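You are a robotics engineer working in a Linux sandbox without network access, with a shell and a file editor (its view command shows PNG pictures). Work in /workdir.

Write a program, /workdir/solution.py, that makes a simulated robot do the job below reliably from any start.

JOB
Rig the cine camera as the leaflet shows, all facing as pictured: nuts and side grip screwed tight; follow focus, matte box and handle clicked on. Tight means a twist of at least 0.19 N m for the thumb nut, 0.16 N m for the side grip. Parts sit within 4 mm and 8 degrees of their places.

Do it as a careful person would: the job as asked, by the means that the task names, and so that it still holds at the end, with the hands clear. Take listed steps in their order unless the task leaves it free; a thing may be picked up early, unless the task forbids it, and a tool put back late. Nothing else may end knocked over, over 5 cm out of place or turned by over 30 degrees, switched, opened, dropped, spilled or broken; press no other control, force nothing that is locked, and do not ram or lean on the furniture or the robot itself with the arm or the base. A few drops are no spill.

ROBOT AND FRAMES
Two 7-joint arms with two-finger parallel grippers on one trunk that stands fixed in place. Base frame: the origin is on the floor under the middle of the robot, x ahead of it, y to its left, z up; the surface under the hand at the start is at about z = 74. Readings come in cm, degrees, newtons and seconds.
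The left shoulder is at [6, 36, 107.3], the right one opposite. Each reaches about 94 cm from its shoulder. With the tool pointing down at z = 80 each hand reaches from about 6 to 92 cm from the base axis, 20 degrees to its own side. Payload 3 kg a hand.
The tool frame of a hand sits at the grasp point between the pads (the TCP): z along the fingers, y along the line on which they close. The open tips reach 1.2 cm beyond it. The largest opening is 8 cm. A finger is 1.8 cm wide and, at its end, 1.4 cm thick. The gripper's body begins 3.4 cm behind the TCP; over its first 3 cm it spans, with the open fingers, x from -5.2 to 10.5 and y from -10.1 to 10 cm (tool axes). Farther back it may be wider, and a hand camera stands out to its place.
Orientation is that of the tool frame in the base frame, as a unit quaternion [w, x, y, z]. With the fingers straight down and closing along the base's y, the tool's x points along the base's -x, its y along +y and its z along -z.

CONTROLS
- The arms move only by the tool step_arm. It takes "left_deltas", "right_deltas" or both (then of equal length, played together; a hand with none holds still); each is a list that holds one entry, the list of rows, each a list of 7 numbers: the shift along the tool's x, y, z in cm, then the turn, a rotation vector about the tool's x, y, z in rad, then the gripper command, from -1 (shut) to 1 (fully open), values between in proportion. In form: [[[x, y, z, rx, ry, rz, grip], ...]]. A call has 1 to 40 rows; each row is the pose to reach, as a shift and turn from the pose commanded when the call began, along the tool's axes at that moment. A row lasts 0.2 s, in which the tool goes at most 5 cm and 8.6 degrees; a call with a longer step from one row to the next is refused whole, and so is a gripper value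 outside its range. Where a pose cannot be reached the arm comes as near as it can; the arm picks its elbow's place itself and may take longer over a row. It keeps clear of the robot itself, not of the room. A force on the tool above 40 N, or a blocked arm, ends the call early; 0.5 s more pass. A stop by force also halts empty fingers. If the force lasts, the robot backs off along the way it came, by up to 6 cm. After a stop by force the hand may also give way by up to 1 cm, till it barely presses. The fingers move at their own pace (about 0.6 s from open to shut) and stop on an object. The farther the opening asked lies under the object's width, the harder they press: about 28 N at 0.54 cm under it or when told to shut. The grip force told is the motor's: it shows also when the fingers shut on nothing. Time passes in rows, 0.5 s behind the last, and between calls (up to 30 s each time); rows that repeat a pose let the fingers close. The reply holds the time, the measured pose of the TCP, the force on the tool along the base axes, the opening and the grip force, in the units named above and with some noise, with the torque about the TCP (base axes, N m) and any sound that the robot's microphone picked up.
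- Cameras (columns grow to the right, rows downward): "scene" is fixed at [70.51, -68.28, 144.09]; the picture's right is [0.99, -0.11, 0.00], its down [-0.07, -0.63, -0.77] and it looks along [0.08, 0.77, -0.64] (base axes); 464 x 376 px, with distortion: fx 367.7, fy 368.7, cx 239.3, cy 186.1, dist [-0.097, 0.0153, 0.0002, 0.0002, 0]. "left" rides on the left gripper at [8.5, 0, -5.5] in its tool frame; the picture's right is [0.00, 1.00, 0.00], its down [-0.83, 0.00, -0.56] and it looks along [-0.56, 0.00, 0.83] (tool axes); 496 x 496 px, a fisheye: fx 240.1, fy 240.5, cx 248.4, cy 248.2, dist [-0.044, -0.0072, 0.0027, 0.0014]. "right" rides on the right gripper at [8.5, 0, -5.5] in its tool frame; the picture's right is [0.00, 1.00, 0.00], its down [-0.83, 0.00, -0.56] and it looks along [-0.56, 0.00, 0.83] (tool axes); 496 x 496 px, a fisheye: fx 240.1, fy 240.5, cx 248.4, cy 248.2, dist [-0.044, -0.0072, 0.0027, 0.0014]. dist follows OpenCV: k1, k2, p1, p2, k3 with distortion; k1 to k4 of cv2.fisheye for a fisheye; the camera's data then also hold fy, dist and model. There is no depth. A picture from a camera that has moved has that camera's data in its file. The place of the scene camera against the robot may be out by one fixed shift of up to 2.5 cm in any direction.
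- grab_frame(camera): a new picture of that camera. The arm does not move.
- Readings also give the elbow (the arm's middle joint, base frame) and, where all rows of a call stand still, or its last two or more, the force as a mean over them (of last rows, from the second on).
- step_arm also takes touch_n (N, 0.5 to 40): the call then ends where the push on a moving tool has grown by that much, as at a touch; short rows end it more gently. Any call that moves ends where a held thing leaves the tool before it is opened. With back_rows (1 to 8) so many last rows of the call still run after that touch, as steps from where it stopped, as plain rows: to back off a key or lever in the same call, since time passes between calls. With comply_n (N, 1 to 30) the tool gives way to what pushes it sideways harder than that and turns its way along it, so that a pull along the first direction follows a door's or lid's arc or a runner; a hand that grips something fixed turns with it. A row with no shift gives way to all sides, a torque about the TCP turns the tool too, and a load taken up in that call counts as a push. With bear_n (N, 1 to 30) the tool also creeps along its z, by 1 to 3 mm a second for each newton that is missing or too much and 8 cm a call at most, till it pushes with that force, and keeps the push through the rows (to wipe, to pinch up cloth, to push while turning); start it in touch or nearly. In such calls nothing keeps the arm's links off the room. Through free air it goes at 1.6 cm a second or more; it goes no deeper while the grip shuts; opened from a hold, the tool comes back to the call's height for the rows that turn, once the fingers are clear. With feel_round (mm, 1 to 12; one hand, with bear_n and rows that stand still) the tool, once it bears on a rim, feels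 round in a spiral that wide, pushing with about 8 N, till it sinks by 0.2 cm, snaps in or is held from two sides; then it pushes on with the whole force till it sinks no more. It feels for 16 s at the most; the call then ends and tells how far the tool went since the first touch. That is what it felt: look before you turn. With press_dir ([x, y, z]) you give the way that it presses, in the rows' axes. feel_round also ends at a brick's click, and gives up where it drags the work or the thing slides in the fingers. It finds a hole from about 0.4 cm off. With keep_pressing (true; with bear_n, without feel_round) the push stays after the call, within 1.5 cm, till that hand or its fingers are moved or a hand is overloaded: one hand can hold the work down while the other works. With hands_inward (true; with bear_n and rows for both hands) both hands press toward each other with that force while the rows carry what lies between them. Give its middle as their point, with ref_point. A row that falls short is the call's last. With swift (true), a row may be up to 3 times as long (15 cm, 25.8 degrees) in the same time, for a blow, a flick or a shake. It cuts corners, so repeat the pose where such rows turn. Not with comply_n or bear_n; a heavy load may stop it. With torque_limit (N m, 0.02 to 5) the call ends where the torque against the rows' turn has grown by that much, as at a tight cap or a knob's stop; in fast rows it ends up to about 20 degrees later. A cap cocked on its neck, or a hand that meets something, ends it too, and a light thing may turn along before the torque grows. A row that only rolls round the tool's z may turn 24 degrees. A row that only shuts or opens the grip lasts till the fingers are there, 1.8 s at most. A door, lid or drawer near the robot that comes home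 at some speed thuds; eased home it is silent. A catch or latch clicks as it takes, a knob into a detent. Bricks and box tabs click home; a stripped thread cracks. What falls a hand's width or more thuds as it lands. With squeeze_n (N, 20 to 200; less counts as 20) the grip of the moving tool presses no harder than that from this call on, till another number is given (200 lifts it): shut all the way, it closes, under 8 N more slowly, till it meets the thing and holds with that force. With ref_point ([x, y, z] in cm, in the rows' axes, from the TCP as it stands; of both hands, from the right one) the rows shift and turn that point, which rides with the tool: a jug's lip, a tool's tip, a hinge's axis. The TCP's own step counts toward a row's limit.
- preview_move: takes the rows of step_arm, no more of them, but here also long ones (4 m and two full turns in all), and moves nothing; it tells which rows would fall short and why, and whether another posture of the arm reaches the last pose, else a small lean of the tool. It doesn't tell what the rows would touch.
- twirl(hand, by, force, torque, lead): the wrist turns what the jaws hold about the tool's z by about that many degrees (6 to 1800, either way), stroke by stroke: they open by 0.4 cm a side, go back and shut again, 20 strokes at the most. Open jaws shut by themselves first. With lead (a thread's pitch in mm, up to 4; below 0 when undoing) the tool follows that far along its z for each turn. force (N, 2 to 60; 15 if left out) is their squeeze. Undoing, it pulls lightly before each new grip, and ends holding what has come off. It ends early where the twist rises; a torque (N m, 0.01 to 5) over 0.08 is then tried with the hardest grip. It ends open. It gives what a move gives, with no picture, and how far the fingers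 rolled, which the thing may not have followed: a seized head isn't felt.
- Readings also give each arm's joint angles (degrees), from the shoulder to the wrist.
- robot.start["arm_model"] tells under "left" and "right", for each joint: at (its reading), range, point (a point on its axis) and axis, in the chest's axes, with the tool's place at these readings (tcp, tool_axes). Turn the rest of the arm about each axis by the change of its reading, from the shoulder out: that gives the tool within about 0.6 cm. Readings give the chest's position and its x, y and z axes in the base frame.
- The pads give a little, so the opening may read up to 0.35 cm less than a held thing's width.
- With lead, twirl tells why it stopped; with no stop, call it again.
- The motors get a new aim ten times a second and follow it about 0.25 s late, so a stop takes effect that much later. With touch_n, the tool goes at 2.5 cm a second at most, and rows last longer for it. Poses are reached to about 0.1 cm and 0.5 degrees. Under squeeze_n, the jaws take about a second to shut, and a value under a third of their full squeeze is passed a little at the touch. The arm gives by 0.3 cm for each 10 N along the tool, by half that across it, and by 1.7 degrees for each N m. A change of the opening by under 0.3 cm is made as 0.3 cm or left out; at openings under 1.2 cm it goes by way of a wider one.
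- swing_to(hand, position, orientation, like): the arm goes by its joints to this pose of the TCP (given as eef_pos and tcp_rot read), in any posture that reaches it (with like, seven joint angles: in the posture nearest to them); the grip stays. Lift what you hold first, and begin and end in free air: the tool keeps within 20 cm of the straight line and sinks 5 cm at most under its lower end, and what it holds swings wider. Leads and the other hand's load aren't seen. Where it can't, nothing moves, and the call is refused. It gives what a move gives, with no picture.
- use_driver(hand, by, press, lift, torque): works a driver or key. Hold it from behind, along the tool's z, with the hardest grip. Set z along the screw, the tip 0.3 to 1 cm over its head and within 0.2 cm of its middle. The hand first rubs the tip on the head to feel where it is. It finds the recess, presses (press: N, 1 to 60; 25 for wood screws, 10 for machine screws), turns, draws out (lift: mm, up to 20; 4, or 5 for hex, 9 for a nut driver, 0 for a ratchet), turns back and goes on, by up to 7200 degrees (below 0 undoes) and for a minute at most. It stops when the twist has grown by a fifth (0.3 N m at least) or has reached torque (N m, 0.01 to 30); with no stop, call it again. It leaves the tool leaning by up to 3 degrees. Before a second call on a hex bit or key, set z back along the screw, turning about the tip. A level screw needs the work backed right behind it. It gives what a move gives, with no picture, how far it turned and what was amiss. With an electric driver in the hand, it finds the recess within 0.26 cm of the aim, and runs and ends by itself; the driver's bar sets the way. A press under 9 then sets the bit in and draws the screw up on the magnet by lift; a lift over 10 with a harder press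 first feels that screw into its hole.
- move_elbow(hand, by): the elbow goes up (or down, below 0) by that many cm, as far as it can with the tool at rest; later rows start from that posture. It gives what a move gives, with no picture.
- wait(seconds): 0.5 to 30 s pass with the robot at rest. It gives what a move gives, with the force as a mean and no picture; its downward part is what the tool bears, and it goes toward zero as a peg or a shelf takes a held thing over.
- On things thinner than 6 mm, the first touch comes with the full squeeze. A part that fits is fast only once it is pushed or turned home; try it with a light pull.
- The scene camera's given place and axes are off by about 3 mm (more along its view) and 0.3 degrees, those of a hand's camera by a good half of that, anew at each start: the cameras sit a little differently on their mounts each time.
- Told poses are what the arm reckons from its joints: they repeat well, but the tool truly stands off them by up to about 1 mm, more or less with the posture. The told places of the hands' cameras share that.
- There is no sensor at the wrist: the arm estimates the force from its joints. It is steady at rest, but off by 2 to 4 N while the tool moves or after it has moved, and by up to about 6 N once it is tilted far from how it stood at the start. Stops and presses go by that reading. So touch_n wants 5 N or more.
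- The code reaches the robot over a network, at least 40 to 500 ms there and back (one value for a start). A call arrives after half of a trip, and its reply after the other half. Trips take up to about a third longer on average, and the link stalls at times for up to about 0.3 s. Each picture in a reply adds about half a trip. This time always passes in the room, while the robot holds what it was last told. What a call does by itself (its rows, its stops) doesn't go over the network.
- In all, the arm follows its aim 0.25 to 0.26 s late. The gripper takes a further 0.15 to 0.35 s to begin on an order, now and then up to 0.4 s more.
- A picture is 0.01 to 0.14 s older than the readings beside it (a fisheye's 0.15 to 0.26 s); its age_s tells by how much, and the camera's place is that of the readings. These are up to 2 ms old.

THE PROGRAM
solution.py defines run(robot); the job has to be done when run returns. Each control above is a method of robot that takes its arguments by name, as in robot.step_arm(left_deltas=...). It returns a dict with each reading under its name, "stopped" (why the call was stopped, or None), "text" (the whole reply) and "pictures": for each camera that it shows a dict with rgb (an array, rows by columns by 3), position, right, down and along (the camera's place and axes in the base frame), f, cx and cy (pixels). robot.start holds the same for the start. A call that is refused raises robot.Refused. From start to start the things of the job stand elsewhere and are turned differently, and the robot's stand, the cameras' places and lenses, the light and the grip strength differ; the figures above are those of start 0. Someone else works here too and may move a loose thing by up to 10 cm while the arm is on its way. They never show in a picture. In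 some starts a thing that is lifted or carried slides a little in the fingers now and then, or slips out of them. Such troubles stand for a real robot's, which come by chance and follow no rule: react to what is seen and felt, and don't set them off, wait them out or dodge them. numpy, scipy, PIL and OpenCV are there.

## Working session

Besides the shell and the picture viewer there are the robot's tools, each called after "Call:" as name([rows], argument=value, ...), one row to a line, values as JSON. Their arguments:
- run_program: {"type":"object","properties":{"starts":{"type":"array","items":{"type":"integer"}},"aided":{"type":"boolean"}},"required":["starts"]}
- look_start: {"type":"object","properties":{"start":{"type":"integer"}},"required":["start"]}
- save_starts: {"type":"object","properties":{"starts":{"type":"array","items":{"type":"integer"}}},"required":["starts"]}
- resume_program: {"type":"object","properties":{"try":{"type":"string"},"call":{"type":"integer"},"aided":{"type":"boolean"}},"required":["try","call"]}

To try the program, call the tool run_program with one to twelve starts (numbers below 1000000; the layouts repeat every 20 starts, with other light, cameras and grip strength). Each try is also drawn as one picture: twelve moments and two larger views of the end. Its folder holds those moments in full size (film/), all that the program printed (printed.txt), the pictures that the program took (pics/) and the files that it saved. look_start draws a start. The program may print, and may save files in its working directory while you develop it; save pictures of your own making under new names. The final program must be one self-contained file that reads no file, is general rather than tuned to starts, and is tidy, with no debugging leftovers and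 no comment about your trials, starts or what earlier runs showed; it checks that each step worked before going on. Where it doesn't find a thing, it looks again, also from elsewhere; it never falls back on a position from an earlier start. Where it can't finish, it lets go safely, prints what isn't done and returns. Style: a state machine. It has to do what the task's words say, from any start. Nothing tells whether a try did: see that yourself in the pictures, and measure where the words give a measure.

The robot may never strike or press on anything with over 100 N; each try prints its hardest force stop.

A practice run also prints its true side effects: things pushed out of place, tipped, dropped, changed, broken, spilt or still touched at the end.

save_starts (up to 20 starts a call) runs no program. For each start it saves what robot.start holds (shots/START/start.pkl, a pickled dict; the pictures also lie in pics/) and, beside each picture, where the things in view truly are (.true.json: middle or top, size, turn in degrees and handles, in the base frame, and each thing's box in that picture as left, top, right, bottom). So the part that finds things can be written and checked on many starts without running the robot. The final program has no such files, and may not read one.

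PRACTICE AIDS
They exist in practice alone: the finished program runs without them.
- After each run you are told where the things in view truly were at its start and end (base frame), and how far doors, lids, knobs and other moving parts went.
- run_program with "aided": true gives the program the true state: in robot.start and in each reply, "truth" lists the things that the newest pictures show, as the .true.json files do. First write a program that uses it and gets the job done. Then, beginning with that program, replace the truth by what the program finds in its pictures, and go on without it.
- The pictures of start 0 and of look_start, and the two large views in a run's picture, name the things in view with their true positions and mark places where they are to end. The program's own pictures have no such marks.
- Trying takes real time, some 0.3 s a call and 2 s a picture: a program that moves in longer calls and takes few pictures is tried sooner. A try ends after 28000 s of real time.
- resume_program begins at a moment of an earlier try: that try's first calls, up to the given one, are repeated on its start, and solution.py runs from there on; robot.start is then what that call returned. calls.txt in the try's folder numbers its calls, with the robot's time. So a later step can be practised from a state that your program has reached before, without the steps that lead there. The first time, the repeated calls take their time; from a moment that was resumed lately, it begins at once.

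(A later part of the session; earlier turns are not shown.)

```bash
cd /workdir && cat src/40_find.py src/50_arm.py
```

```text
# ---------------------------------------------------------------- finding things on the table

class Grid:
    """Square cells over a level rectangle."""

    def __init__(self, low, high, size):
        self.low, self.size = np.array(low, float), size
        self.cells = np.stack(np.meshgrid(*(np.arange(a, b, size) for a, b in zip(low, high)), indexing="ij"), -1)
        self.shape = self.cells.shape[:2]

    def points(self, z):
        return np.dstack([self.cells, np.full(self.shape, z)])

    def index(self, points):
        at = np.round((points[..., :2] - self.low) / self.size).astype(int)
        return tuple(np.moveaxis(np.clip(at, 0, np.array(self.shape) - 1), -1, 0))

    def footprint(self, bodies, margin=0.0):
        covered = np.zeros(self.shape, np.uint8)
        for shape, place in bodies:
            for solid in shape.solids:
                at = np.round((apply(place, solid.corners)[:, 1::-1] - self.low[::-1]) / self.size).astype(np.int32)
                cv2.fillConvexPoly(covered, cv2.convexHull(at), 1)
        return distance_transform_edt(covered == 0) * self.size <= margin if bodies else covered > 0


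def disc(radius):
    return cv2.getStructuringElement(cv2.MORPH_ELLIPSE, (2 * radius + 1,) * 2)


def opened(mask, radius):
    return cv2.morphologyEx(mask.astype(np.uint8), cv2.MORPH_OPEN, disc(radius)) > 0


def closed(mask, radius):
    return ~opened(~mask, radius)


def largest(mask):
    _, labels, stats, _ = cv2.connectedComponentsWithStats(mask.astype(np.uint8))
    areas = stats[:, cv2.CC_STAT_AREA]
    return mask & (areas[labels] >= areas[1:].max(initial=0))


class Ground:
    """A map of the table: its two trays of parts, where it is bare, and how high the leaflet may stand."""

    def __init__(self, views, bodies):
        self.grid = grid = Grid((20, -80), (115, 80), 0.7)
        light, red, blue, rough = self.mosaic(views, bodies)
        covered = grid.footprint(bodies, 2.5)
        self.rims = [(TRAY_RIM, place) for place in self.find_trays(views, bodies, rough, covered | (np.abs(light + 0.35) < 0.22))]
        floors = [(TRAY_FLOOR, place) for _, place in self.rims]
        self.in_tray, near_tray = grid.footprint(floors), grid.footprint(floors, 0.8)
        pale = (np.abs(light) < 0.35) & (np.abs(red) < 0.15) & (np.abs(blue) < 0.15)
        plain = (pale & (rough < 0.02)) | covered
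        joined = largest(opened(plain | grid.footprint(floors, 3), 3))
        bare = closed(opened(joined & plain & ~near_tray, 3), 2) & ~near_tray
        self.top = closed(opened(pale, 2), 14)
        paper = (cv2.blur(rough, (5, 5)) > 0.015) & (cv2.blur(light, (7, 7)) > -0.25) & (red < 0.1)
        paper = closed(largest(opened(paper & ~bare & ~near_tray, 4)), 12)
        self.tall = np.clip(1.7 * (distance_transform_edt(paper) * grid.size - 1), 0, 27)
        self.room = distance_transform_edt(bare & ~paper) * grid.size

    def mosaic(self, views, bodies):
        """Each cell's tones and roughness, over the views that show it."""
        cells = self.grid.points(TABLE + 0.4)
        total, weight = np.zeros(self.grid.shape + (4,)), np.zeros(self.grid.shape + (1,))
        for view in views:
            rays, pixels = unit(cells - view.place[:3, 3]), view.project(cells)
            hidden = cast(view.bodies + bodies, view.place[:3, 3], rays.reshape(-1, 3))[1].reshape(self.grid.shape) >= 0
            worth = rays[..., 2] ** 4 * view.shows(pixels, 10) * (cv2.dilate(hidden.astype(np.uint8), disc(1)) == 0)
            tones = view.tones(cv2.GaussianBlur(view.rgb, (0, 0), 1.3))
            rough = cv2.blur(np.hypot(*np.gradient(tones[..., 0])), (3, 3))
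            total += worth[..., None] * view.sample(np.dstack([tones, rough]), pixels)
            weight += worth[..., None]
        return np.moveaxis(np.where(weight > 0, total / (weight + 1e-9), (-1, 0, 0, 0)), -1, 0)

    def find_trays(self, views, bodies, rough, grey):
        """The places of the two trays: a rough line round a grey floor."""
        stencil = Grid((-21, -21), (21.1, 21.1), self.grid.size)
        yaws, votes = np.arange(-90, 90, 2), []
        for yaw in yaws:
            out = (np.abs(stencil.cells @ turn("z", yaw)[:2, :2]) - TRAY_FLOOR.high[:2] + 0.2).max(-1)
            line = cv2.filter2D(np.minimum(rough, 0.05), -1, np.exp(-(out / 0.6) ** 2) - 0.25 * np.exp(-(out / 2.0) ** 2))
            votes.append(line * cv2.filter2D(1.0 * grey, -1, (out < 0) / (out < 0).sum(), borderType=cv2.BORDER_CONSTANT) ** 2)
        votes = np.array(votes)
        for _ in range(2):
            k, i, j = np.unravel_index(votes.argmax(), votes.shape)
            guess = pose((*self.grid.cells[i, j], TABLE), turn("z", yaws[k]))
            votes[:, np.linalg.norm(self.grid.cells - guess[:2, 3], axis=-1) < 35] = 0
            yield Fit(TRAY_RIM, guess, views, np.array([0.3, 0.3, 0.01, 0.01, 0.01, 1]), bodies).place

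    def headroom(self, bodies):
        """How far the bodies stay above the leaflet."""
        points = np.vstack([apply(place, shape.wire) for shape, place in bodies])
        tall = self.tall[self.grid.index(points)]
        return np.min((points[:, 2] - TABLE - tall)[tall > 0], initial=np.inf)

    def level(self, point):
        """The height of what lies under a point: the table, or a tray's floor."""
        return TABLE + 0.4 * self.in_tray[self.grid.index(point)]

    def margin(self, points):
        """How far the points lie inside the bare part of the table."""
        return self.room[self.grid.index(points)].min(-1)


def nearest_views(views, point):
    return sorted((view for view in views if view.sees(point)), key=lambda view: np.linalg.norm(view.place[:3, 3] - point))[:4]


def pattern(kind, rest):
    """What a resting part shows from above, as points with their paint or their edge's bearing."""
    if rest not in kind.patterns:
        shape, place = kind.shape, kind.rests[rest]
        random = np.random.default_rng(0)
        inner = apply(place, np.vstack([random.dirichlet(np.full(len(s.corners), 0.2), 6 + int(12 * s.radius)) @ s.corners
                                        for s in shape.solids]))
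        eyes = [turn("z", bearing) @ (16, 0, 35) for bearing in range(0, 360, 45)]
        seen = np.array([cast([(shape, place)], eye, unit(inner - eye))[4] for eye in eyes])
        steady = {paint: random.permutation(inner[(seen == paint).sum(0) >= 7]) for paint in range(WOOD + 1)}
        spots = {paint: points[:int(2 * np.sqrt(len(points)))] for paint, points in steady.items() if len(points) > 3}
        above = View({"position": (0, 0, 200), "right": (1, 0, 0), "down": (0, -1, 0), "along": (0, 0, -1),
                      "f": 2400, "cx": 0, "cy": 0, "dist": np.zeros(4), "rgb": 0})
        outline = Outline(above, shape, place, [], 50)
        bearings = np.degrees(np.arctan2(-outline.normals[:, 1], outline.normals[:, 0]))
        kind.patterns[rest] = spots, np.c_[apply(place, outline.points), bearings]
    return kind.patterns[rest]


class Search:
    """Looks for parts in a rectangle of the table, by letting paints and edges vote."""
    LEVEL, PAD = 0.5, 32

    def __init__(self, views, ground, low, high):
        self.views, self.grid, self.layers, self.pictures = views, Grid(low, high, 0.5), {}, []
        self.on_table = ground.top[ground.grid.index(self.grid.cells)]
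        for view in views:
            soft = cv2.GaussianBlur(view.rgb, (0, 0), 1.2)[::2, ::2]
            pixels = 2.0 * np.indices(soft.shape[:2])[::-1].transpose(1, 2, 0)
            rays = view.rays(pixels[::2, ::2])
            clear = cast(view.bodies, view.place[:3, 3], rays.reshape(-1, 3))[1].reshape(rays.shape[:2]) < 0
            clear = cv2.resize(cv2.erode(clear.astype(np.uint8), np.ones((5, 5))), soft.shape[1::-1])
            tones = view.tones(soft)
            likeness = [np.float32(1 / (1 + (mismatch(tones, paint, 0.7) / 5) ** 2)) for paint in range(WOOD + 1)]
            self.pictures.append((np.float32(clear * view.shows(pixels, 4)), np.sqrt(soft / view.white + 0.03), likeness))

    def layer(self, level):
        """For one height: each paint's likeness, then the edges at four bearings, over all views."""
        if level not in self.layers:
            cells = self.grid.points(TABLE + 0.2 + level * self.LEVEL)
            total, weight = np.zeros((WOOD + 5,) + self.grid.shape, np.float32), 1e-7
            for view, (clear, root, likeness) in zip(self.views, self.pictures):
                pixels, sight = view.project(cells) / 2, cells - view.place[:3, 3]
                worth = view.sample(clear, pixels) * (sight[..., 2] / (sight ** 2).sum(-1) * 20) ** 2
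                flat = view.sample(root, pixels)
                dx, dy = cv2.Sobel(flat, -1, 0, 1) / 4, cv2.Sobel(flat, -1, 1, 0) / 4
                slopes = [np.linalg.norm(d, axis=-1) for d in (dx, (dx + dy) * 0.71, dy, (dy - dx) * 0.71)]
                edges = [np.clip((slopes[k] - 0.5 * slopes[k - 2] - 0.02) / 0.16, 0, 1) for k in range(4)]
                total += worth * np.array([view.sample(image, pixels) for image in likeness] + edges)
                weight = weight + worth
            self.layers[level] = np.pad(np.float32(total / weight), [(0, 0)] + [(self.PAD, self.PAD)] * 2)
        return self.layers[level]

    def tally(self, points, channels):
        total = np.zeros(self.grid.shape, np.float32)
        steps = np.round(points / (self.grid.size, self.grid.size, self.LEVEL)).astype(int) + (self.PAD, self.PAD, 0)
        for (i, j, level), channel in zip(steps, channels):
            total += self.layer(level)[channel, i:i + total.shape[0], j:j + total.shape[1]]
        return total / len(points)

    def guesses(self, kind, rest, lift, others, count):
        """The best-voted poses of a part that rests in the given way, each with its vote."""
        spots, edges = pattern(kind, rest)
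        round_part = not kind.fold and abs(kind.rests[rest][2, 2]) > 0.9
        yaws = [0] if round_part else np.arange(0, 360, np.clip(45 / np.abs(edges[:, :2]).max(), 4, 12))
        best, best_yaw = np.zeros(self.grid.shape), np.zeros(self.grid.shape)
        for yaw in yaws:
            spin = turn("z", yaw).T
            bearings = np.round((edges[:, 3] + yaw) / 45).astype(int) % 4
            votes = self.tally(edges[:, :3] @ spin + lift * UP, WOOD + 1 + bearings)
            for paint, points in spots.items():
                votes *= (0.05 + self.tally(points @ spin + lift * UP, [paint] * len(points))) ** (1.5 / len(spots))
            best_yaw[votes > best] = yaw
            best = np.maximum(best, votes)
        best[self.grid.footprint(others) | ~self.on_table] *= 0.3
        found = []
        for _ in range(count):
            cell = np.unravel_index(best.argmax(), best.shape)
            at = self.grid.cells[cell]
            found.append((best[cell], pose((*at, TABLE + 0.2 + lift), turn("z", best_yaw[cell])) @ kind.rests[rest]))
            best[np.linalg.norm(self.grid.cells - at, axis=-1) < 0.4 * kind.shape.radius + 0.5] = 0
        return found

    def find(self, kind, others):
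        """The best fit of the part, upright if that convinces, else lying in any way."""
        fits = []
        for ways in ({(0, 0), (0, kind.perch)}, [(rest, 0) for rest in range(1, len(kind.rests))]):
            guesses = sorted((g for way in ways for g in self.guesses(kind, *way, others, 6)), key=lambda g: -g[0])
            for vote, guess in guesses[:10]:
                if vote > 0.5 * guesses[0][0]:
                    fits += self.tried(kind, guess, others)
            if max((fit.merit for fit in fits), default=0) > SURE:
                break
        return max(fits, key=lambda fit: fit.merit * (1.15 if tilt(fit.place) < 25 else 1), default=None)

    def tried(self, kind, guess, others):
        """Fits from a guess and from its half turns."""
        shape = kind.shape
        views = nearest_views(self.views, apply(guess, shape.centre))
        if len(views) < 2:
            return []
        rock = 7 if kind.perch or tilt(guess) > 20 else 2
        spread = np.array([0.4, 0.4, 0.3, rock, rock, 5])
        fits = [Fit(shape, guess, views, spread, others).judge(views, others)]
        flipped = fits[0].place @ pose(shape.centre, turn("z", 180)) @ pose(-shape.centre)
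        if kind.fold == 1 and fits[0].score > 0.25 and flipped[2, :3] @ guess[2, :3] > 0.8:
            fits.append(Fit(shape, flipped, views, spread, others).judge(views, others))
        return fits
# ---------------------------------------------------------------- the arms

class Kinematics:
    """One arm's joints, from the model that the robot gives at the start."""

    def __init__(self, model, chest):
        self.zero = np.radians(model["at"])
        self.limits = np.radians(model["range"])
        self.points = np.array(model["point"], float) + chest
        self.axes = unit(model["axis"])
        self.tool = pose(np.array(model["tcp"]) + chest,
                         Rotation.from_matrix(np.array(model["tool_axes"], float).T).as_matrix())

    def forward(self, joints):
        """The tool's pose, and each joint's point and axis."""
        turns = Rotation.from_rotvec(self.axes * (joints - self.zero)[:, None]).as_matrix()
        rot, at, points, axes = np.eye(3), np.zeros(3), [], []
        for step, point, axis in zip(turns, self.points, self.axes):
            points.append(rot @ point + at)
            axes.append(rot @ axis)
            rot = rot @ step
            at = points[-1] - rot @ point
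        return pose(at, rot) @ self.tool, np.array(points), np.array(axes)

    def solve(self, target, joints, rounds=12):
        """Joint angles for the target by small steps from `joints`, with the elbow kept up, or None."""
        for round_ in range(rounds):
            tool, points, axes = self.forward(joints)
            error = twist_between(tool, target) * [1, 1, 1, 30, 30, 30]
            if np.abs(error).max() < 0.1:
                return joints
            jacobian = np.vstack([np.cross(axes, tool[:3, 3] - points).T, 30 * axes.T])
            ease = -0.5 * joints * [0, 0, 1, 0, 1, 0, 0] * (round_ < 2)
            step = ease + jacobian.T @ np.linalg.solve(jacobian @ jacobian.T + np.eye(6), error - jacobian @ ease)
            joints = joints + step * min(1, 0.4 / np.abs(step).max())
        return None

    def slack(self, joints):
        """Degrees left to the nearest joint limit; a stretched elbow counts as one."""
        room = np.minimum(joints - self.limits[:, 0], self.limits[:, 1] - joints)
        return min(np.degrees(room.min()), np.degrees(joints[3]) - 38)

    def follow(self, poses, joints, margin=7):
        """The joint angles along a path, or None where it can't be followed."""
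        margin = min(margin, self.slack(joints) - 1)
        track = []
        for target in poses:
            joints = self.solve(target, joints)
            if joints is None or self.slack(joints) < margin:
                return None
            track.append(joints)
        return track

    def spins(self, start, end, joints):
        """The turns about the vertical by which the arm gets from start to end, with its joints there."""
        short = spin_between(start, end)
        for spin in (short, short - np.copysign(360, short)):
            track = self.follow(between(start, end, spin, 8, 25), joints)
            if track:
                yield spin, track[-1]


def between(start, end, spin=None, step=3.0, degrees=7.0):
    """Evenly spaced poses up to `end`.  `spin` is the turn about the vertical on the way."""
    spin = spin_between(start, end) if spin is None else spin
    rock = Rotation.from_matrix(turn("z", -spin) @ end[:3, :3] @ start[:3, :3].T).as_rotvec()
    way = end[:3, 3] - start[:3, 3]
    count = int(max(1, np.ceil(np.linalg.norm(way) / step),
                    np.ceil((abs(spin) + np.degrees(np.linalg.norm(rock))) / degrees)))
    return [pose(start[:3, 3] + share * way,
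                 turn("z", share * spin) @ Rotation.from_rotvec(share * rock).as_matrix() @ start[:3, :3])
            for share in np.arange(1, count + 1) / count]


def spin_between(start, end):
    _, _, z, w = Rotation.from_matrix(end[:3, :3] @ start[:3, :3].T).as_quat()
    return wrap(2 * np.degrees(np.arctan2(z, w)))


class Trouble(Exception):
    """A step didn't go as it should."""


class Lost(Trouble):
    """The rig isn't where it was last seen."""


class Link:
    """The robot, with its newest readings and the sounds that it has heard."""

    def __init__(self, robot):
        self.robot, self.reading, self.sounds = robot, robot.start, []

    def call(self, control, **arguments):
        try:
            reply = getattr(self.robot, control)(**arguments)
        except self.robot.Refused as refusal:
            raise Trouble(f"{control} was refused: {refusal}") from None
        if "left_eef_pos" in reply:
            self.reading = reply
        self.sounds += re.findall(r"heard: (.*)", reply["text"])
        return reply


class Hand:
    LENS = np.radians(34.2)
    MOUNT = pose((8.5, 0, -5.5), np.array([[0, -np.cos(LENS), -np.sin(LENS)], [1, 0, 0],
                                           [0, -np.sin(LENS), np.cos(LENS)]]))

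    def __init__(self, link, side):
        self.link, self.side = link, side
        self.arm = Kinematics(link.reading["arm_model"][side], link.reading["chest position"])
        self.aim = self.tool
        self.asked = 8.0
        self.mount = self.MOUNT
        self.sign = 1 if side == "left" else -1
        self.shoulder = self.arm.points[0, :2]
        self.home = pose((42, 47 * self.sign, 106), DOWN)
        self.home_joints = next((joints for _, joints in self.arm.spins(self.tool, self.home, self.joints)), self.joints)

    def read(self, name):
        return self.link.reading[f"{self.side}_{name}"]

    @property
    def tool(self):
        w, x, y, z = self.read("tcp_rot")
        return pose(self.read("eef_pos"), Rotation.from_quat([x, y, z, w]).as_matrix())

    @property
    def joints(self):
        return np.radians(self.read("joint angles"))

    @property
    def opening(self):
        return self.read("grip_width")

    @property
    def force(self):
        return np.array(self.read("wrist_force"))

    def reaches(self, tool):
        """The joint angles at that pose, in a list that is empty where the arm can't get there from above."""
        above = pose((*tool[:2, 3], max(100, tool[2, 3] + STANDOFF)), tool[:3, :3])
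        tracks = (self.arm.follow(between(above, tool, 0, 8), joints)
                  for _, joints in self.arm.spins(self.home, above, self.home_joints))
        return [track[-1] for track in itertools.islice(filter(None, tracks), 1)]

    def strain(self, tool):
        """A price for reaching far, or for turning the wrist near its stops."""
        out = tool[:2, 3] - self.shoulder
        wrist = wrap(heading(tool) + 180 - np.degrees(np.arctan2(out[1], out[0])) + 45 * self.sign)
        return 0.05 * np.linalg.norm(out) + 0.4 * max(0, np.linalg.norm(out) - 68) + 0.04 * max(0, abs(wrist) - 100)

    def play(self, poses, **options):
        """Send the poses as rows, and keep track of the pose that the arm aims at."""
        for first in range(0, len(poses), 40):
            chunk = poses[first:first + 40]
            steps = [inverse(self.aim) @ p for p in chunk]
            rows = [[*map(float, s[:3, 3]), *map(float, Rotation.from_matrix(s[:3, :3]).as_rotvec()),
                     self.asked / 4 - 1] for s in steps]
            reply = self.link.call("step_arm", **{f"{self.side}_deltas": [rows]}, **options)
            distance, angle = gap_between(self.tool, chunk[-1])
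            astray = reply["stopped"] or "commanded pose" in reply["text"]
            self.aim = self.tool if astray else chunk[-1]
            if reply["stopped"] or distance > 1.5:
                break
        return reply

    def glide(self, target, step=3.0, degrees=7.0, **options):
        return self.play(between(self.aim, target, None, step, degrees), **options)

    def settle(self, target, step=1.5):
        """Go to a pose nearby and come to rest there."""
        for _ in range(3):
            self.play(between(self.aim, target, None, step) + [target])
            if self.aim is target:
                break

    def open_to(self, width, **options):
        self.asked = float(np.clip(width, 0, 8))
        return self.play([self.aim], **options)

    def look(self):
        return self.view(self.link.call("grab_frame", camera=self.side)["pictures"][self.side])

    def view(self, picture):
        view = View(picture)
        view.tool = pose(self.tool[:3, 3], view.place[:3, :3] @ self.MOUNT[:3, :3].T)
        view.place = view.tool @ self.mount
        view.hand, view.opening = self, self.opening
        return view



    def calibrate(self, views):
        """Find how the camera truly sits on the hand, from the fingers' edges in its pictures."""
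        own = [view for view in views if view.hand is self]
        jaws = Shape([solid.moved(pose((0, side * own[0].opening / 2, 0)))
                      for side in BOTH for solid in finger(side)[:3]], 0.1)
        seen = [view.moved(inverse(view.tool)) for view in own]
        for view in seen:
            view.bodies = []
        fit = Fit(jaws, np.eye(4), seen, np.array([0.2, 0.2, 0.2, 0.17, 0.17, 0.17]))
        if fit.score > LIKELY:
            self.mount = inverse(fit.place) @ self.mount
        for view in own:
            view.place = view.tool @ self.mount
```

```bash
cd /workdir && cat src/60_scene.py src/70_plan.py
```

```text
# ---------------------------------------------------------------- the leaflet and the scene

class Part:
    """One thing of the job.

    `seat` is its place in the frame of its `host`.  `entry` is the height over the seat at which it
    first meets the host, and `bearing` the side of the rig from which the hand's camera should watch.
    A screwed part slides on down to `thread` cm over its seat and is then turned to `torque`.
    """

    def __init__(self, name, kind, host=None, seat=(0, 0, 0), entry=0.0, bearing=0, clicks=False, thread=0.0, torque=0.0):
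        self.name, self.kind, self.host, self.seat = name, kind, host, pose(seat)
        self.entry, self.bearing, self.clicks, self.thread, self.torque = entry, bearing, clicks, thread, torque
        self.leeway = 1 if torque else 47 if kind.fold == 2 else 17
        self.place, self.mounted, self.setbacks = None, False, 0

    @property
    def body(self):
        return self.kind.shape, self.place

    def seats(self):
        return [self.host.place @ self.seat @ twin for twin in self.kind.twins()]


def leaflet():
    """The base, then the parts in the order of the leaflet's steps."""
    base = Part("rod base", BASE)
    matte = Part("matte box", MATTE, base, (-10.65, 0, 1.95), 1.4, 180, clicks=True)
    plate = Part("top plate", PLATE, base, (2.73, 0, 11.17), 1.9, -90)
    handle = Part("top handle", HANDLE, plate, (2.1, 0, 0.77), 0.95, 0, clicks=True)
    return [base,
            Part("follow focus", FOCUS, base, (-4.73, 0, 1.98), 1.4, 90, clicks=True),
            Part("side grip", GRIP, base, (10.96, -7.5, 0.98), 1.22, -90, thread=0.61, torque=0.3),
            *(Part("cage post", POST, base, (4.83, side * 4.2, 3.97), 9.1, side * 90) for side in BOTH),
            Part("cine camera", CAMERA, base, (2.43, 0, 3.97), 0.55, 180),
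            matte,
            Part("teal filter", TEAL_FILTER, matte, (1.78, 0, 2.63), 7.97, 180),
            Part("orange filter", ORANGE_FILTER, matte, (-0.01, 0, 2.63), 7.97, 180),
            plate,
            *(Part("thumb nut", NUT, base, (4.83, side * 4.2, 11.94), 1.1, side * 90, thread=0.55, torque=0.32) for side in BOTH),
            Part("microphone", MIC, plate, (-2.2, 4.0, 0.77), 0.95, 0),
            Part("battery", BATTERY, base, (10.62, 0, 3.97), 1.4, -90),
            handle,
            Part("field monitor", MONITOR, handle, (0, 0, 4.98), 0.95, -90)]


class Hold:
    """A part in a hand: `place` is its pose in the tool frame, `width` the opening on it."""

    def __init__(self, hand, part):
        self.hand, self.part, self.width, self.tries = hand, part, hand.opening, 0
        self.place = inverse(hand.tool) @ part.place

    def firm(self):
        return abs(self.hand.opening - self.width) < 0.6

    def tool_for(self, place):
        return place @ inverse(self.place)

    def where(self):
        return self.hand.tool @ self.place


class Scene:
    """What is known of the table, and the looks that keep it up to date."""

    def __init__(self, link):
        self.hands = [Hand(link, side) for side in ("left", "right")]
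        self.parts = leaflet()
        self.base = self.parts[0]
        self.ground = self.hold = None

    def other(self, hand):
        return self.hands[hand is self.hands[0]]

    def rig(self):
        return [self.base] + [part for part in self.parts[1:] if part.mounted]

    def bodies(self, *skipped):
        """The things whose places are known, without the one that is held."""
        return [part.body for part in self.parts
                if part.place is not None and part not in skipped and not (self.hold and self.hold.part is part)]

    def load(self, hand, tool):
        return [(self.hold.part.kind.shape, tool @ self.hold.place)] if self.hold and self.hold.hand is hand else []

    def look(self, hand):
        view = hand.look()
        view.hands = [body for each in self.hands for body in gripper(each.tool, each.opening)]
        view.bodies = view.hands + [body for each in self.hands for body in self.load(each, each.tool)]
        view.balance(self.bodies())
        return view

    def fit(self, part, guess, views, spread):
        others = self.bodies(part)
        return Fit(part.kind.shape, guess, views, np.array(spread), others).judge(views, others)

    def put(self, part, place):
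        """Note where a part is; the base takes the mounted parts along."""
        if part is self.base:
            for other in self.rig()[1:]:
                other.place = place @ inverse(part.place) @ other.place
        part.place = place

    def refit_rig(self, views, spread):
        """Fit the base with all that is on it; returns whether it is there."""
        rig, back = self.rig(), inverse(self.base.place)
        shape = Shape([solid.moved(back @ part.place) for part in rig for solid in part.kind.shape.solids])
        level = pose((*self.base.place[:2, 3], TABLE), turn("z", heading(self.base.place)))
        others = self.bodies(*rig)
        fit = Fit(shape, level, views, np.array([spread, spread, 0.08, 0.15, 0.15, 4 * spread]), others)
        if fit.judge(views, others).merit > FAINT:
            self.put(self.base, fit.place)
        return fit.merit > FAINT

    def refit_loose(self, part, views):
        """Fit a loose part near its known place; returns whether it is there."""
        if part is self.base:
            return self.refit_rig(views, 0.5)
        place = part.place
        standing = tilt(place) < 0.01 and place[2, 3] < TABLE + 0.75
        if standing:
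            place = pose((*place[:2, 3], self.ground.level(place[:3, 3])), place[:3, :3])
        rock = 0.5 if standing else 3
        fit = self.fit(part, place, views, (0.4, 0.4, 0.12 if standing else 0.2, rock, rock, 3))
        if fit.merit > LIKELY:
            part.place = part.kind.tidied(fit.place)
        return fit.merit > LIKELY

    def refit_held(self, views):
        """Fit the held part in the tool frame: as it was gripped, unless it has plainly slid."""
        hold, seen = self.hold, []
        for view in views:
            view = copy.copy(view)
            view.bodies = view.hands + self.bodies()
            seen.append(view.moved(inverse(view.tool)))
        pivot = inverse(hold.place)[:3, 3]
        shape = hold.part.kind.shape.about(pivot)
        stayed, slid = (Fit(shape, pose(rot=hold.place[:3, :3]), seen, np.array(spread))
                        for spread in ((0.05, 0.08, 0.04, 0.5, 3, 1.2), (0.4, 0.1, 0.4, 1.5, 7, 2)))
        fit = slid if slid.score > 1.2 * stayed.score + 0.02 else stayed
        if fit.score > FAINT:
            hold.place = fit.place @ pose(-pivot)

    def take_stock(self, views):
        """Bring all places up to date from views of the whole table."""
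        if self.base.place is not None and not self.refit_rig(views, 0.5):
            if not self.find_rig(views):
                raise Trouble("the rod base isn't to be seen")
        loose = [part for part in self.parts if not part.mounted and not (self.hold and self.hold.part is part)]
        for part in loose:
            if part.place is not None and part is not self.base:
                near = nearest_views(views, apply(part.place, part.kind.shape.centre))
                if not near or not self.refit_loose(part, near):
                    part.place = None
        missing = sorted((part for part in loose if part.place is None), key=lambda part: SEARCH_ORDER.index(part.kind))
        if missing:
            search = Search(views, self.ground or Ground(views, []), *REACH)
            for part in missing:
                fit = search.find(part.kind, self.bodies())
                if fit and fit.merit > LIKELY:
                    part.place = part.kind.tidied(fit.place)
        if self.ground is None or self.base.place is not None and not self.base.mounted:
            self.ground = Ground(views, self.bodies())

    def find_rig(self, views):
        rig, back = self.rig(), inverse(self.base.place)
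        kind = Kind([solid.moved(back @ part.place) for part in rig for solid in part.kind.shape.solids], [])
        del kind.rests[1:]
        fit = Search(views, self.ground, *REACH).find(kind, self.bodies(*rig))
        if fit and fit.merit > FAINT:
            self.put(self.base, kind.tidied(fit.place))
            return self.refit_rig(views, 0.3)
        return False


REACH = (30, -68), (98, 68)
SEARCH_ORDER = [BASE, ORANGE_FILTER, TEAL_FILTER, BATTERY, CAMERA, POST, GRIP, HANDLE, MATTE, FOCUS, NUT, PLATE, MIC, MONITOR]


# ---------------------------------------------------------------- planning

STANDOFF = 7.0


class Move:
    """A hand takes a part with its tool at `grip` in the part's frame, and brings it to `goal`."""

    def __init__(self, hand, pinch, grip, goal, mounts):
        self.hand, self.pinch, self.grip, self.goal, self.mounts = hand, pinch, grip, goal, mounts
        self.opening = self.parting = self.path = None


class Planner:
    """Chooses hands, grips, places and routes that keep clear of everything known."""

    def __init__(self, scene):
        self.scene = scene
        self.random = np.random.default_rng(0)
        self.ignored = []

    def grips(self, kind, place, floor=None):
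        """The grips open to a part at that place, drawn back as far as the floor asks."""
        floor = self.scene.ground.level(place[:3, 3]) if floor is None else floor
        for number, (pinch, grip) in enumerate(kind.grips):
            tool = place @ grip
            if lean(tool) < 62 and abs(tool[2, 1]) < 0.38:
                short = floor + 0.15 - lowest(gripper(tool, pinch.openings[-1]))
                if short < 0.9 * -tool[2, 2]:
                    yield number, pinch, backed(grip, max(0, short / -tool[2, 2]))

    def opening(self, hand, part, place, pinch, grip, margin):
        """The widest opening at which the hand gets to the grip and away again, or None."""
        scene = self.scene
        others = scene.bodies(part, *self.ignored) + scene.ground.rims + gripper(scene.other(hand).home, 8)
        for opening in pinch.openings:
            bodies = [body for by in (0, 2, 4.5, STANDOFF) for body in gripper(backed(place @ grip, by), opening)]
            if clearance(bodies, others, margin) >= margin and scene.ground.headroom(bodies) > 0 \
                    and clearance(bodies, [(part.kind.shape, place)], 0.03) >= 0.03:
                return opening
        return None

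    def can_take(self, part, place, move):
        move.opening = self.opening(move.hand, part, place, move.pinch, move.grip, 0.2)
        return move.opening and move.hand.reaches(place @ move.grip)

    def can_leave(self, part, move):
        move.parting = self.opening(move.hand, part, move.goal, move.pinch, move.grip, 0.04)
        return move.parting and move.hand.reaches(move.goal @ move.grip)

    def effort(self, part, hand, *tools):
        """A price for holding the hand at these poses; after setbacks chance has a say in it."""
        return sum(0.002 * lean(tool) ** 2 + 0.03 * lean(tool) + hand.strain(tool) for tool in tools) + self.random.uniform(0, 3 * part.setbacks)

    def mounting(self, part, place):
        """A move that takes the part from that place straight to its seat, or None."""
        options = []
        for (_, pinch, grip), hand in itertools.product(self.grips(part.kind, place), self.scene.hands):
            if pinch.mounts and lean(grip) <= part.leeway and hand.strain(place @ grip) < 20 \
                    and self.opening(hand, part, place, pinch, grip, 0.2):
                for seat in part.seats():
                    watch = abs(wrap(heading(inverse(self.scene.base.place) @ seat @ grip) - part.bearing))
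                    cost = self.effort(part, hand, place @ grip, seat @ grip) + 0.2 * lean(grip) + 0.04 * watch \
                        + pinch.price + abs(spin_between(place, seat)) * (0.1 if part.kind.fold else 0.01)
                    options.append((cost, Move(hand, pinch, grip, seat, True)))
        options.sort(key=lambda option: option[0])
        return next((move for _, move in options[:60] if self.can_take(part, place, move) and self.can_leave(part, move)), None)

    def hops(self, part):
        """For each rest how many more regrasps it takes to mount the part, and the grips it allows."""
        kind = part.kind
        allowed = [{number: grip for number, _, grip in self.grips(kind, rest, 0)} for rest in kind.rests]
        hops = {rest: 0 for rest, grips in enumerate(allowed) if kind.stands(rest)
                and any(kind.grips[n][0].mounts and lean(grips[n]) <= part.leeway for n in grips)}
        for count in (1, 2):
            hops = {rest: count for rest, grips in enumerate(allowed)
                    if kind.stands(rest) and any(grips.keys() & allowed[done] for done in hops)} | hops
        return hops, allowed

    def spots(self, part, hand):
        """Free places on the table, the handiest first."""
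        ground = self.scene.ground
        free = distance_transform_edt(~ground.grid.footprint(self.scene.bodies(part)))[::5, ::5] * ground.grid.size
        cells, room = ground.grid.cells[::5, ::5], ground.room[::5, ::5]
        cost = 0.5 * np.maximum(np.linalg.norm(cells - hand.shoulder, axis=-1) - 64, 0) - np.minimum(free, 12) \
            - np.minimum(room, 7) + 0.15 * np.linalg.norm(cells - part.place[:2, 3], axis=-1)
        fit = (room > 3) & (free > 5)
        return cells[fit][np.argsort(cost[fit])[:8]]

    def parking(self, part):
        """A move that sets the part down where it can be taken better, or None."""
        kind = part.kind
        hops, allowed = self.hops(part)
        options = []
        for number, pinch, grip in self.grips(kind, part.place):
            for rest, hand in itertools.product(hops, self.scene.hands):
                if number in allowed[rest]:
                    drawn = max(grip, allowed[rest][number], key=lambda g: np.linalg.norm(g[:3, 3] - pinch.centre))
                    cost = 20 * hops[rest] + self.effort(part, hand, part.place @ drawn) \
                        + 0.002 * lean(kind.rests[rest] @ drawn) ** 2 + 3 * np.linalg.norm(drawn[:3, 3] - pinch.centre)
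                    options.append((cost, Move(hand, pinch, drawn, None, False), rest))
        options.sort(key=lambda option: option[0])
        takes = ((move, rest) for _, move, rest in options if self.can_take(part, part.place, move))
        return next((move for move, rest in itertools.islice(takes, 4) for goal in self.placings(part, move, rest)
                     if hops[rest] or self.mounting(part, goal)), None)

    def placings(self, part, move, rest):
        """Lead the move to one free spot of the table after another, and yield each such goal."""
        kind, move.mounts = part.kind, False
        for spot in self.spots(part, move.hand):
            goals = [pose((*spot, TABLE), turn("z", yaw)) @ kind.rests[rest] for yaw in range(0, 360, 30)]
            for move.goal in sorted(goals, key=lambda goal: abs(spin_between(part.place @ move.grip, goal @ move.grip))):
                if self.scene.ground.margin(apply(move.goal, kind.shape.corners)) > 0.5 and self.can_leave(part, move):
                    yield move.goal

    def clearing(self, part):
        """A loose neighbour that is in the way of taking the part, and a move that sets it aside."""
        loose = [other for other in self.scene.parts if not other.mounted and other is not part and other.place is not None]
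        for other in sorted(loose, key=lambda other: clearance([other.body], [part.body], 12))[:4]:
            self.ignored = [other]
            helps = self.mounting(part, part.place) or self.parking(part)
            self.ignored = []
            move = helps and self.parking(other)
            if move:
                return other, move
        return part, None

    def route(self, hand, end):
        """Poses from the hand's aim to `end`: up, across over everything, and down; or None."""
        scene, start = self.scene, hand.aim
        others = scene.bodies() + gripper(scene.other(hand).tool, 8)
        step = 3.0 if scene.load(hand, start) else 4.5

        def movers(tool):
            return gripper(tool, hand.opening) + scene.load(hand, tool)

        def clear(tool, floor):
            bodies = movers(tool)
            return lowest(bodies) > floor and clearance(bodies, others, 1.5) >= 1.5 \
                and (scene.ground is None or scene.ground.headroom(bodies) > 1.5)

        for spin, _ in hand.arm.spins(start, end, hand.joints):
            far = np.linalg.norm((end - start)[:2, 3]) > 4 or abs(spin) > 25
            for height in np.arange(min(start[2, 3], end[2, 3]), 120, 2.0):
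                first, last = (shifted(tool, max(0, height - tool[2, 3]) * UP) for tool in (start, end))
                across = between(first, last, spin, step, 8)
                if all(clear(tool, TABLE + (11.5 if far else 1.5)) for tool in [first, last] + across):
                    path = between(start, first, 0, step) + [first] + across + [last] + between(last, end, 0, 3) + [end]
                    if hand.arm.follow(path, hand.joints, 3):
                        return path
        return None

    # The base is first brought to where both hands can work on it.

    def base_room(self):
        """A map of the distance to the loose parts and the leaflet, and points that cover the base."""
        scene, grid = self.scene, self.scene.ground.grid
        taken = grid.footprint(scene.bodies(*scene.rig())) | (scene.ground.tall > 0) | ~scene.ground.top
        wire = BASE.shape.wire
        return distance_transform_edt(~taken) * grid.size, wire[np.unique(np.round(wire[:, :2] / 1.5), axis=0, return_index=True)[1]]

    def base_price(self, cells, yaw, room, cover):
        """How ill the base would stand at these places: out of reach, cramped or on a tray."""
        ground, spin = self.scene.ground, turn("z", yaw)[:2, :2].T
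        sole = np.array([(x, y) for x in np.linspace(-10.5, 13.4, 13) for y in (-5, 5)] + [(9.4, -9.1), (12.5, -9.1)])
        margin = ground.margin(cells[:, None] + sole @ spin)
        gap = room[ground.grid.index(cells[:, None] + cover[:, :2] @ spin)].min(-1)
        reach = np.max([np.linalg.norm(cells + at @ spin - hand.shoulder, axis=-1)
                        for hand in self.scene.hands for at in np.array([(-8, 0), (11, 0)])], 0)
        return 0.5 * np.maximum(reach - 72, 0) + 0.1 * np.maximum(54 - cells[:, 0], 0) + 0.05 * abs(wrap(yaw + 90)) + 2 * np.maximum(2.5 - margin, 0) \
            + np.maximum(4 - gap, 0) + 30 * (margin < 0.6) + 30 * (gap < 1.2)

    def base_goal(self):
        """The best place for the base, or None where it stands well enough."""
        grid, place = self.scene.ground.grid, self.scene.base.place
        room, cover = self.base_room()
        cells = grid.cells[(np.abs(grid.cells - (62, 0)) < (20, 22)).all(-1)]
        prices = {yaw: self.base_price(cells, yaw, room, cover) for yaw in range(-180, 180, 10)}
        yaw = min(prices, key=lambda yaw: prices[yaw].min())
        if self.base_price(place[None, :2, 3], heading(place), room, cover)[0] < prices[yaw].min() + 2:
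            return None
        return pose((*cells[prices[yaw].argmin()], TABLE), turn("z", yaw))

    def base_paths(self, goal):
        """Ways for the base to its goal, turning either way, the roomier one first."""
        grid, place = self.scene.ground.grid, self.scene.base.place
        room, cover = self.base_room()
        short = wrap(heading(goal) - heading(place))
        found = []
        for spin in (short, short - np.copysign(360, short))[:1 + (abs(short) > 100)]:
            ends = np.array([(*place[:2, 3], 0), (*goal[:2, 3], spin)])
            tries = []
            for _ in range(400):
                shares = np.sort(self.random.uniform(-0.4, 1.4, (2, 2)).clip(0, 1), axis=0)[:, [0, 0, 1]]
                middle = ends[0] + shares * (ends[1] - ends[0]) + self.random.normal(size=(2, 3)) * (3, 2, 0)
                corners = np.vstack([ends[0], middle, ends[1]])
                track = np.vstack([np.linspace(a, b, int(np.linalg.norm((b - a) / (1.5, 1.5, 6))) + 2)[1:]
                                   for a, b in zip(corners, corners[1:])])
                spun = np.exp(1j * np.radians(track[:, 2:] + heading(place))) * (cover[:, 0] + 1j * cover[:, 1])
                gaps = room[grid.index(track[:, None, :2] + np.stack([spun.real, spun.imag], -1))].min(-1)
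                tries.append((np.sum(1 + 60 * np.exp(-1.2 * gaps) + 300 * (gaps < 0.6)) + 2 * (track[:, 0] - ends[:, 0].max()).clip(0).sum(), track))
            found.append(min(tries, key=lambda pair: pair[0]))
        return [[pose((x, y, TABLE), turn("z", heading(place) + spin)) for x, y, spin in track]
                for _, track in sorted(found, key=lambda pair: pair[0])]

    def base_move(self, goal):
        """A move that carries the base to its goal or, out of reach for that, drags it nearer."""
        base = self.scene.base
        nearer = shifted(base.place, 10 * unit(goal[:3, 3] - base.place[:3, 3]))
        ways = [(True, path) for path in self.base_paths(goal)] + [(False, between(base.place, nearer, 0, 1.0))]
        for lifts, path in ways:
            options = [(self.effort(base, hand, base.place @ grip, path[-1] @ grip) + 0.5 * lean(grip), hand, pinch, grip)
                       for _, pinch, grip in self.grips(BASE, base.place, TABLE + (3.9 if lifts else 1.0))
                       for hand in self.scene.hands if pinch.inside == lifts and lean(grip) < (20 if lifts else 35)]
            for _, hand, pinch, grip in sorted(options, key=lambda option: option[0]):
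                move = Move(hand, pinch, grip, path[-1], False)
                move.path, others = path, self.scene.bodies(*self.scene.rig())
                if self.can_take(base, base.place, move) and self.can_leave(base, move) \
                        and hand.arm.follow([place @ grip for place in path], hand.reaches(base.place @ grip)[0]) \
                        and all(clearance(gripper(place @ grip, 5), others, 0.5) >= 0.5 for place in path):
                    return move
        return None
```

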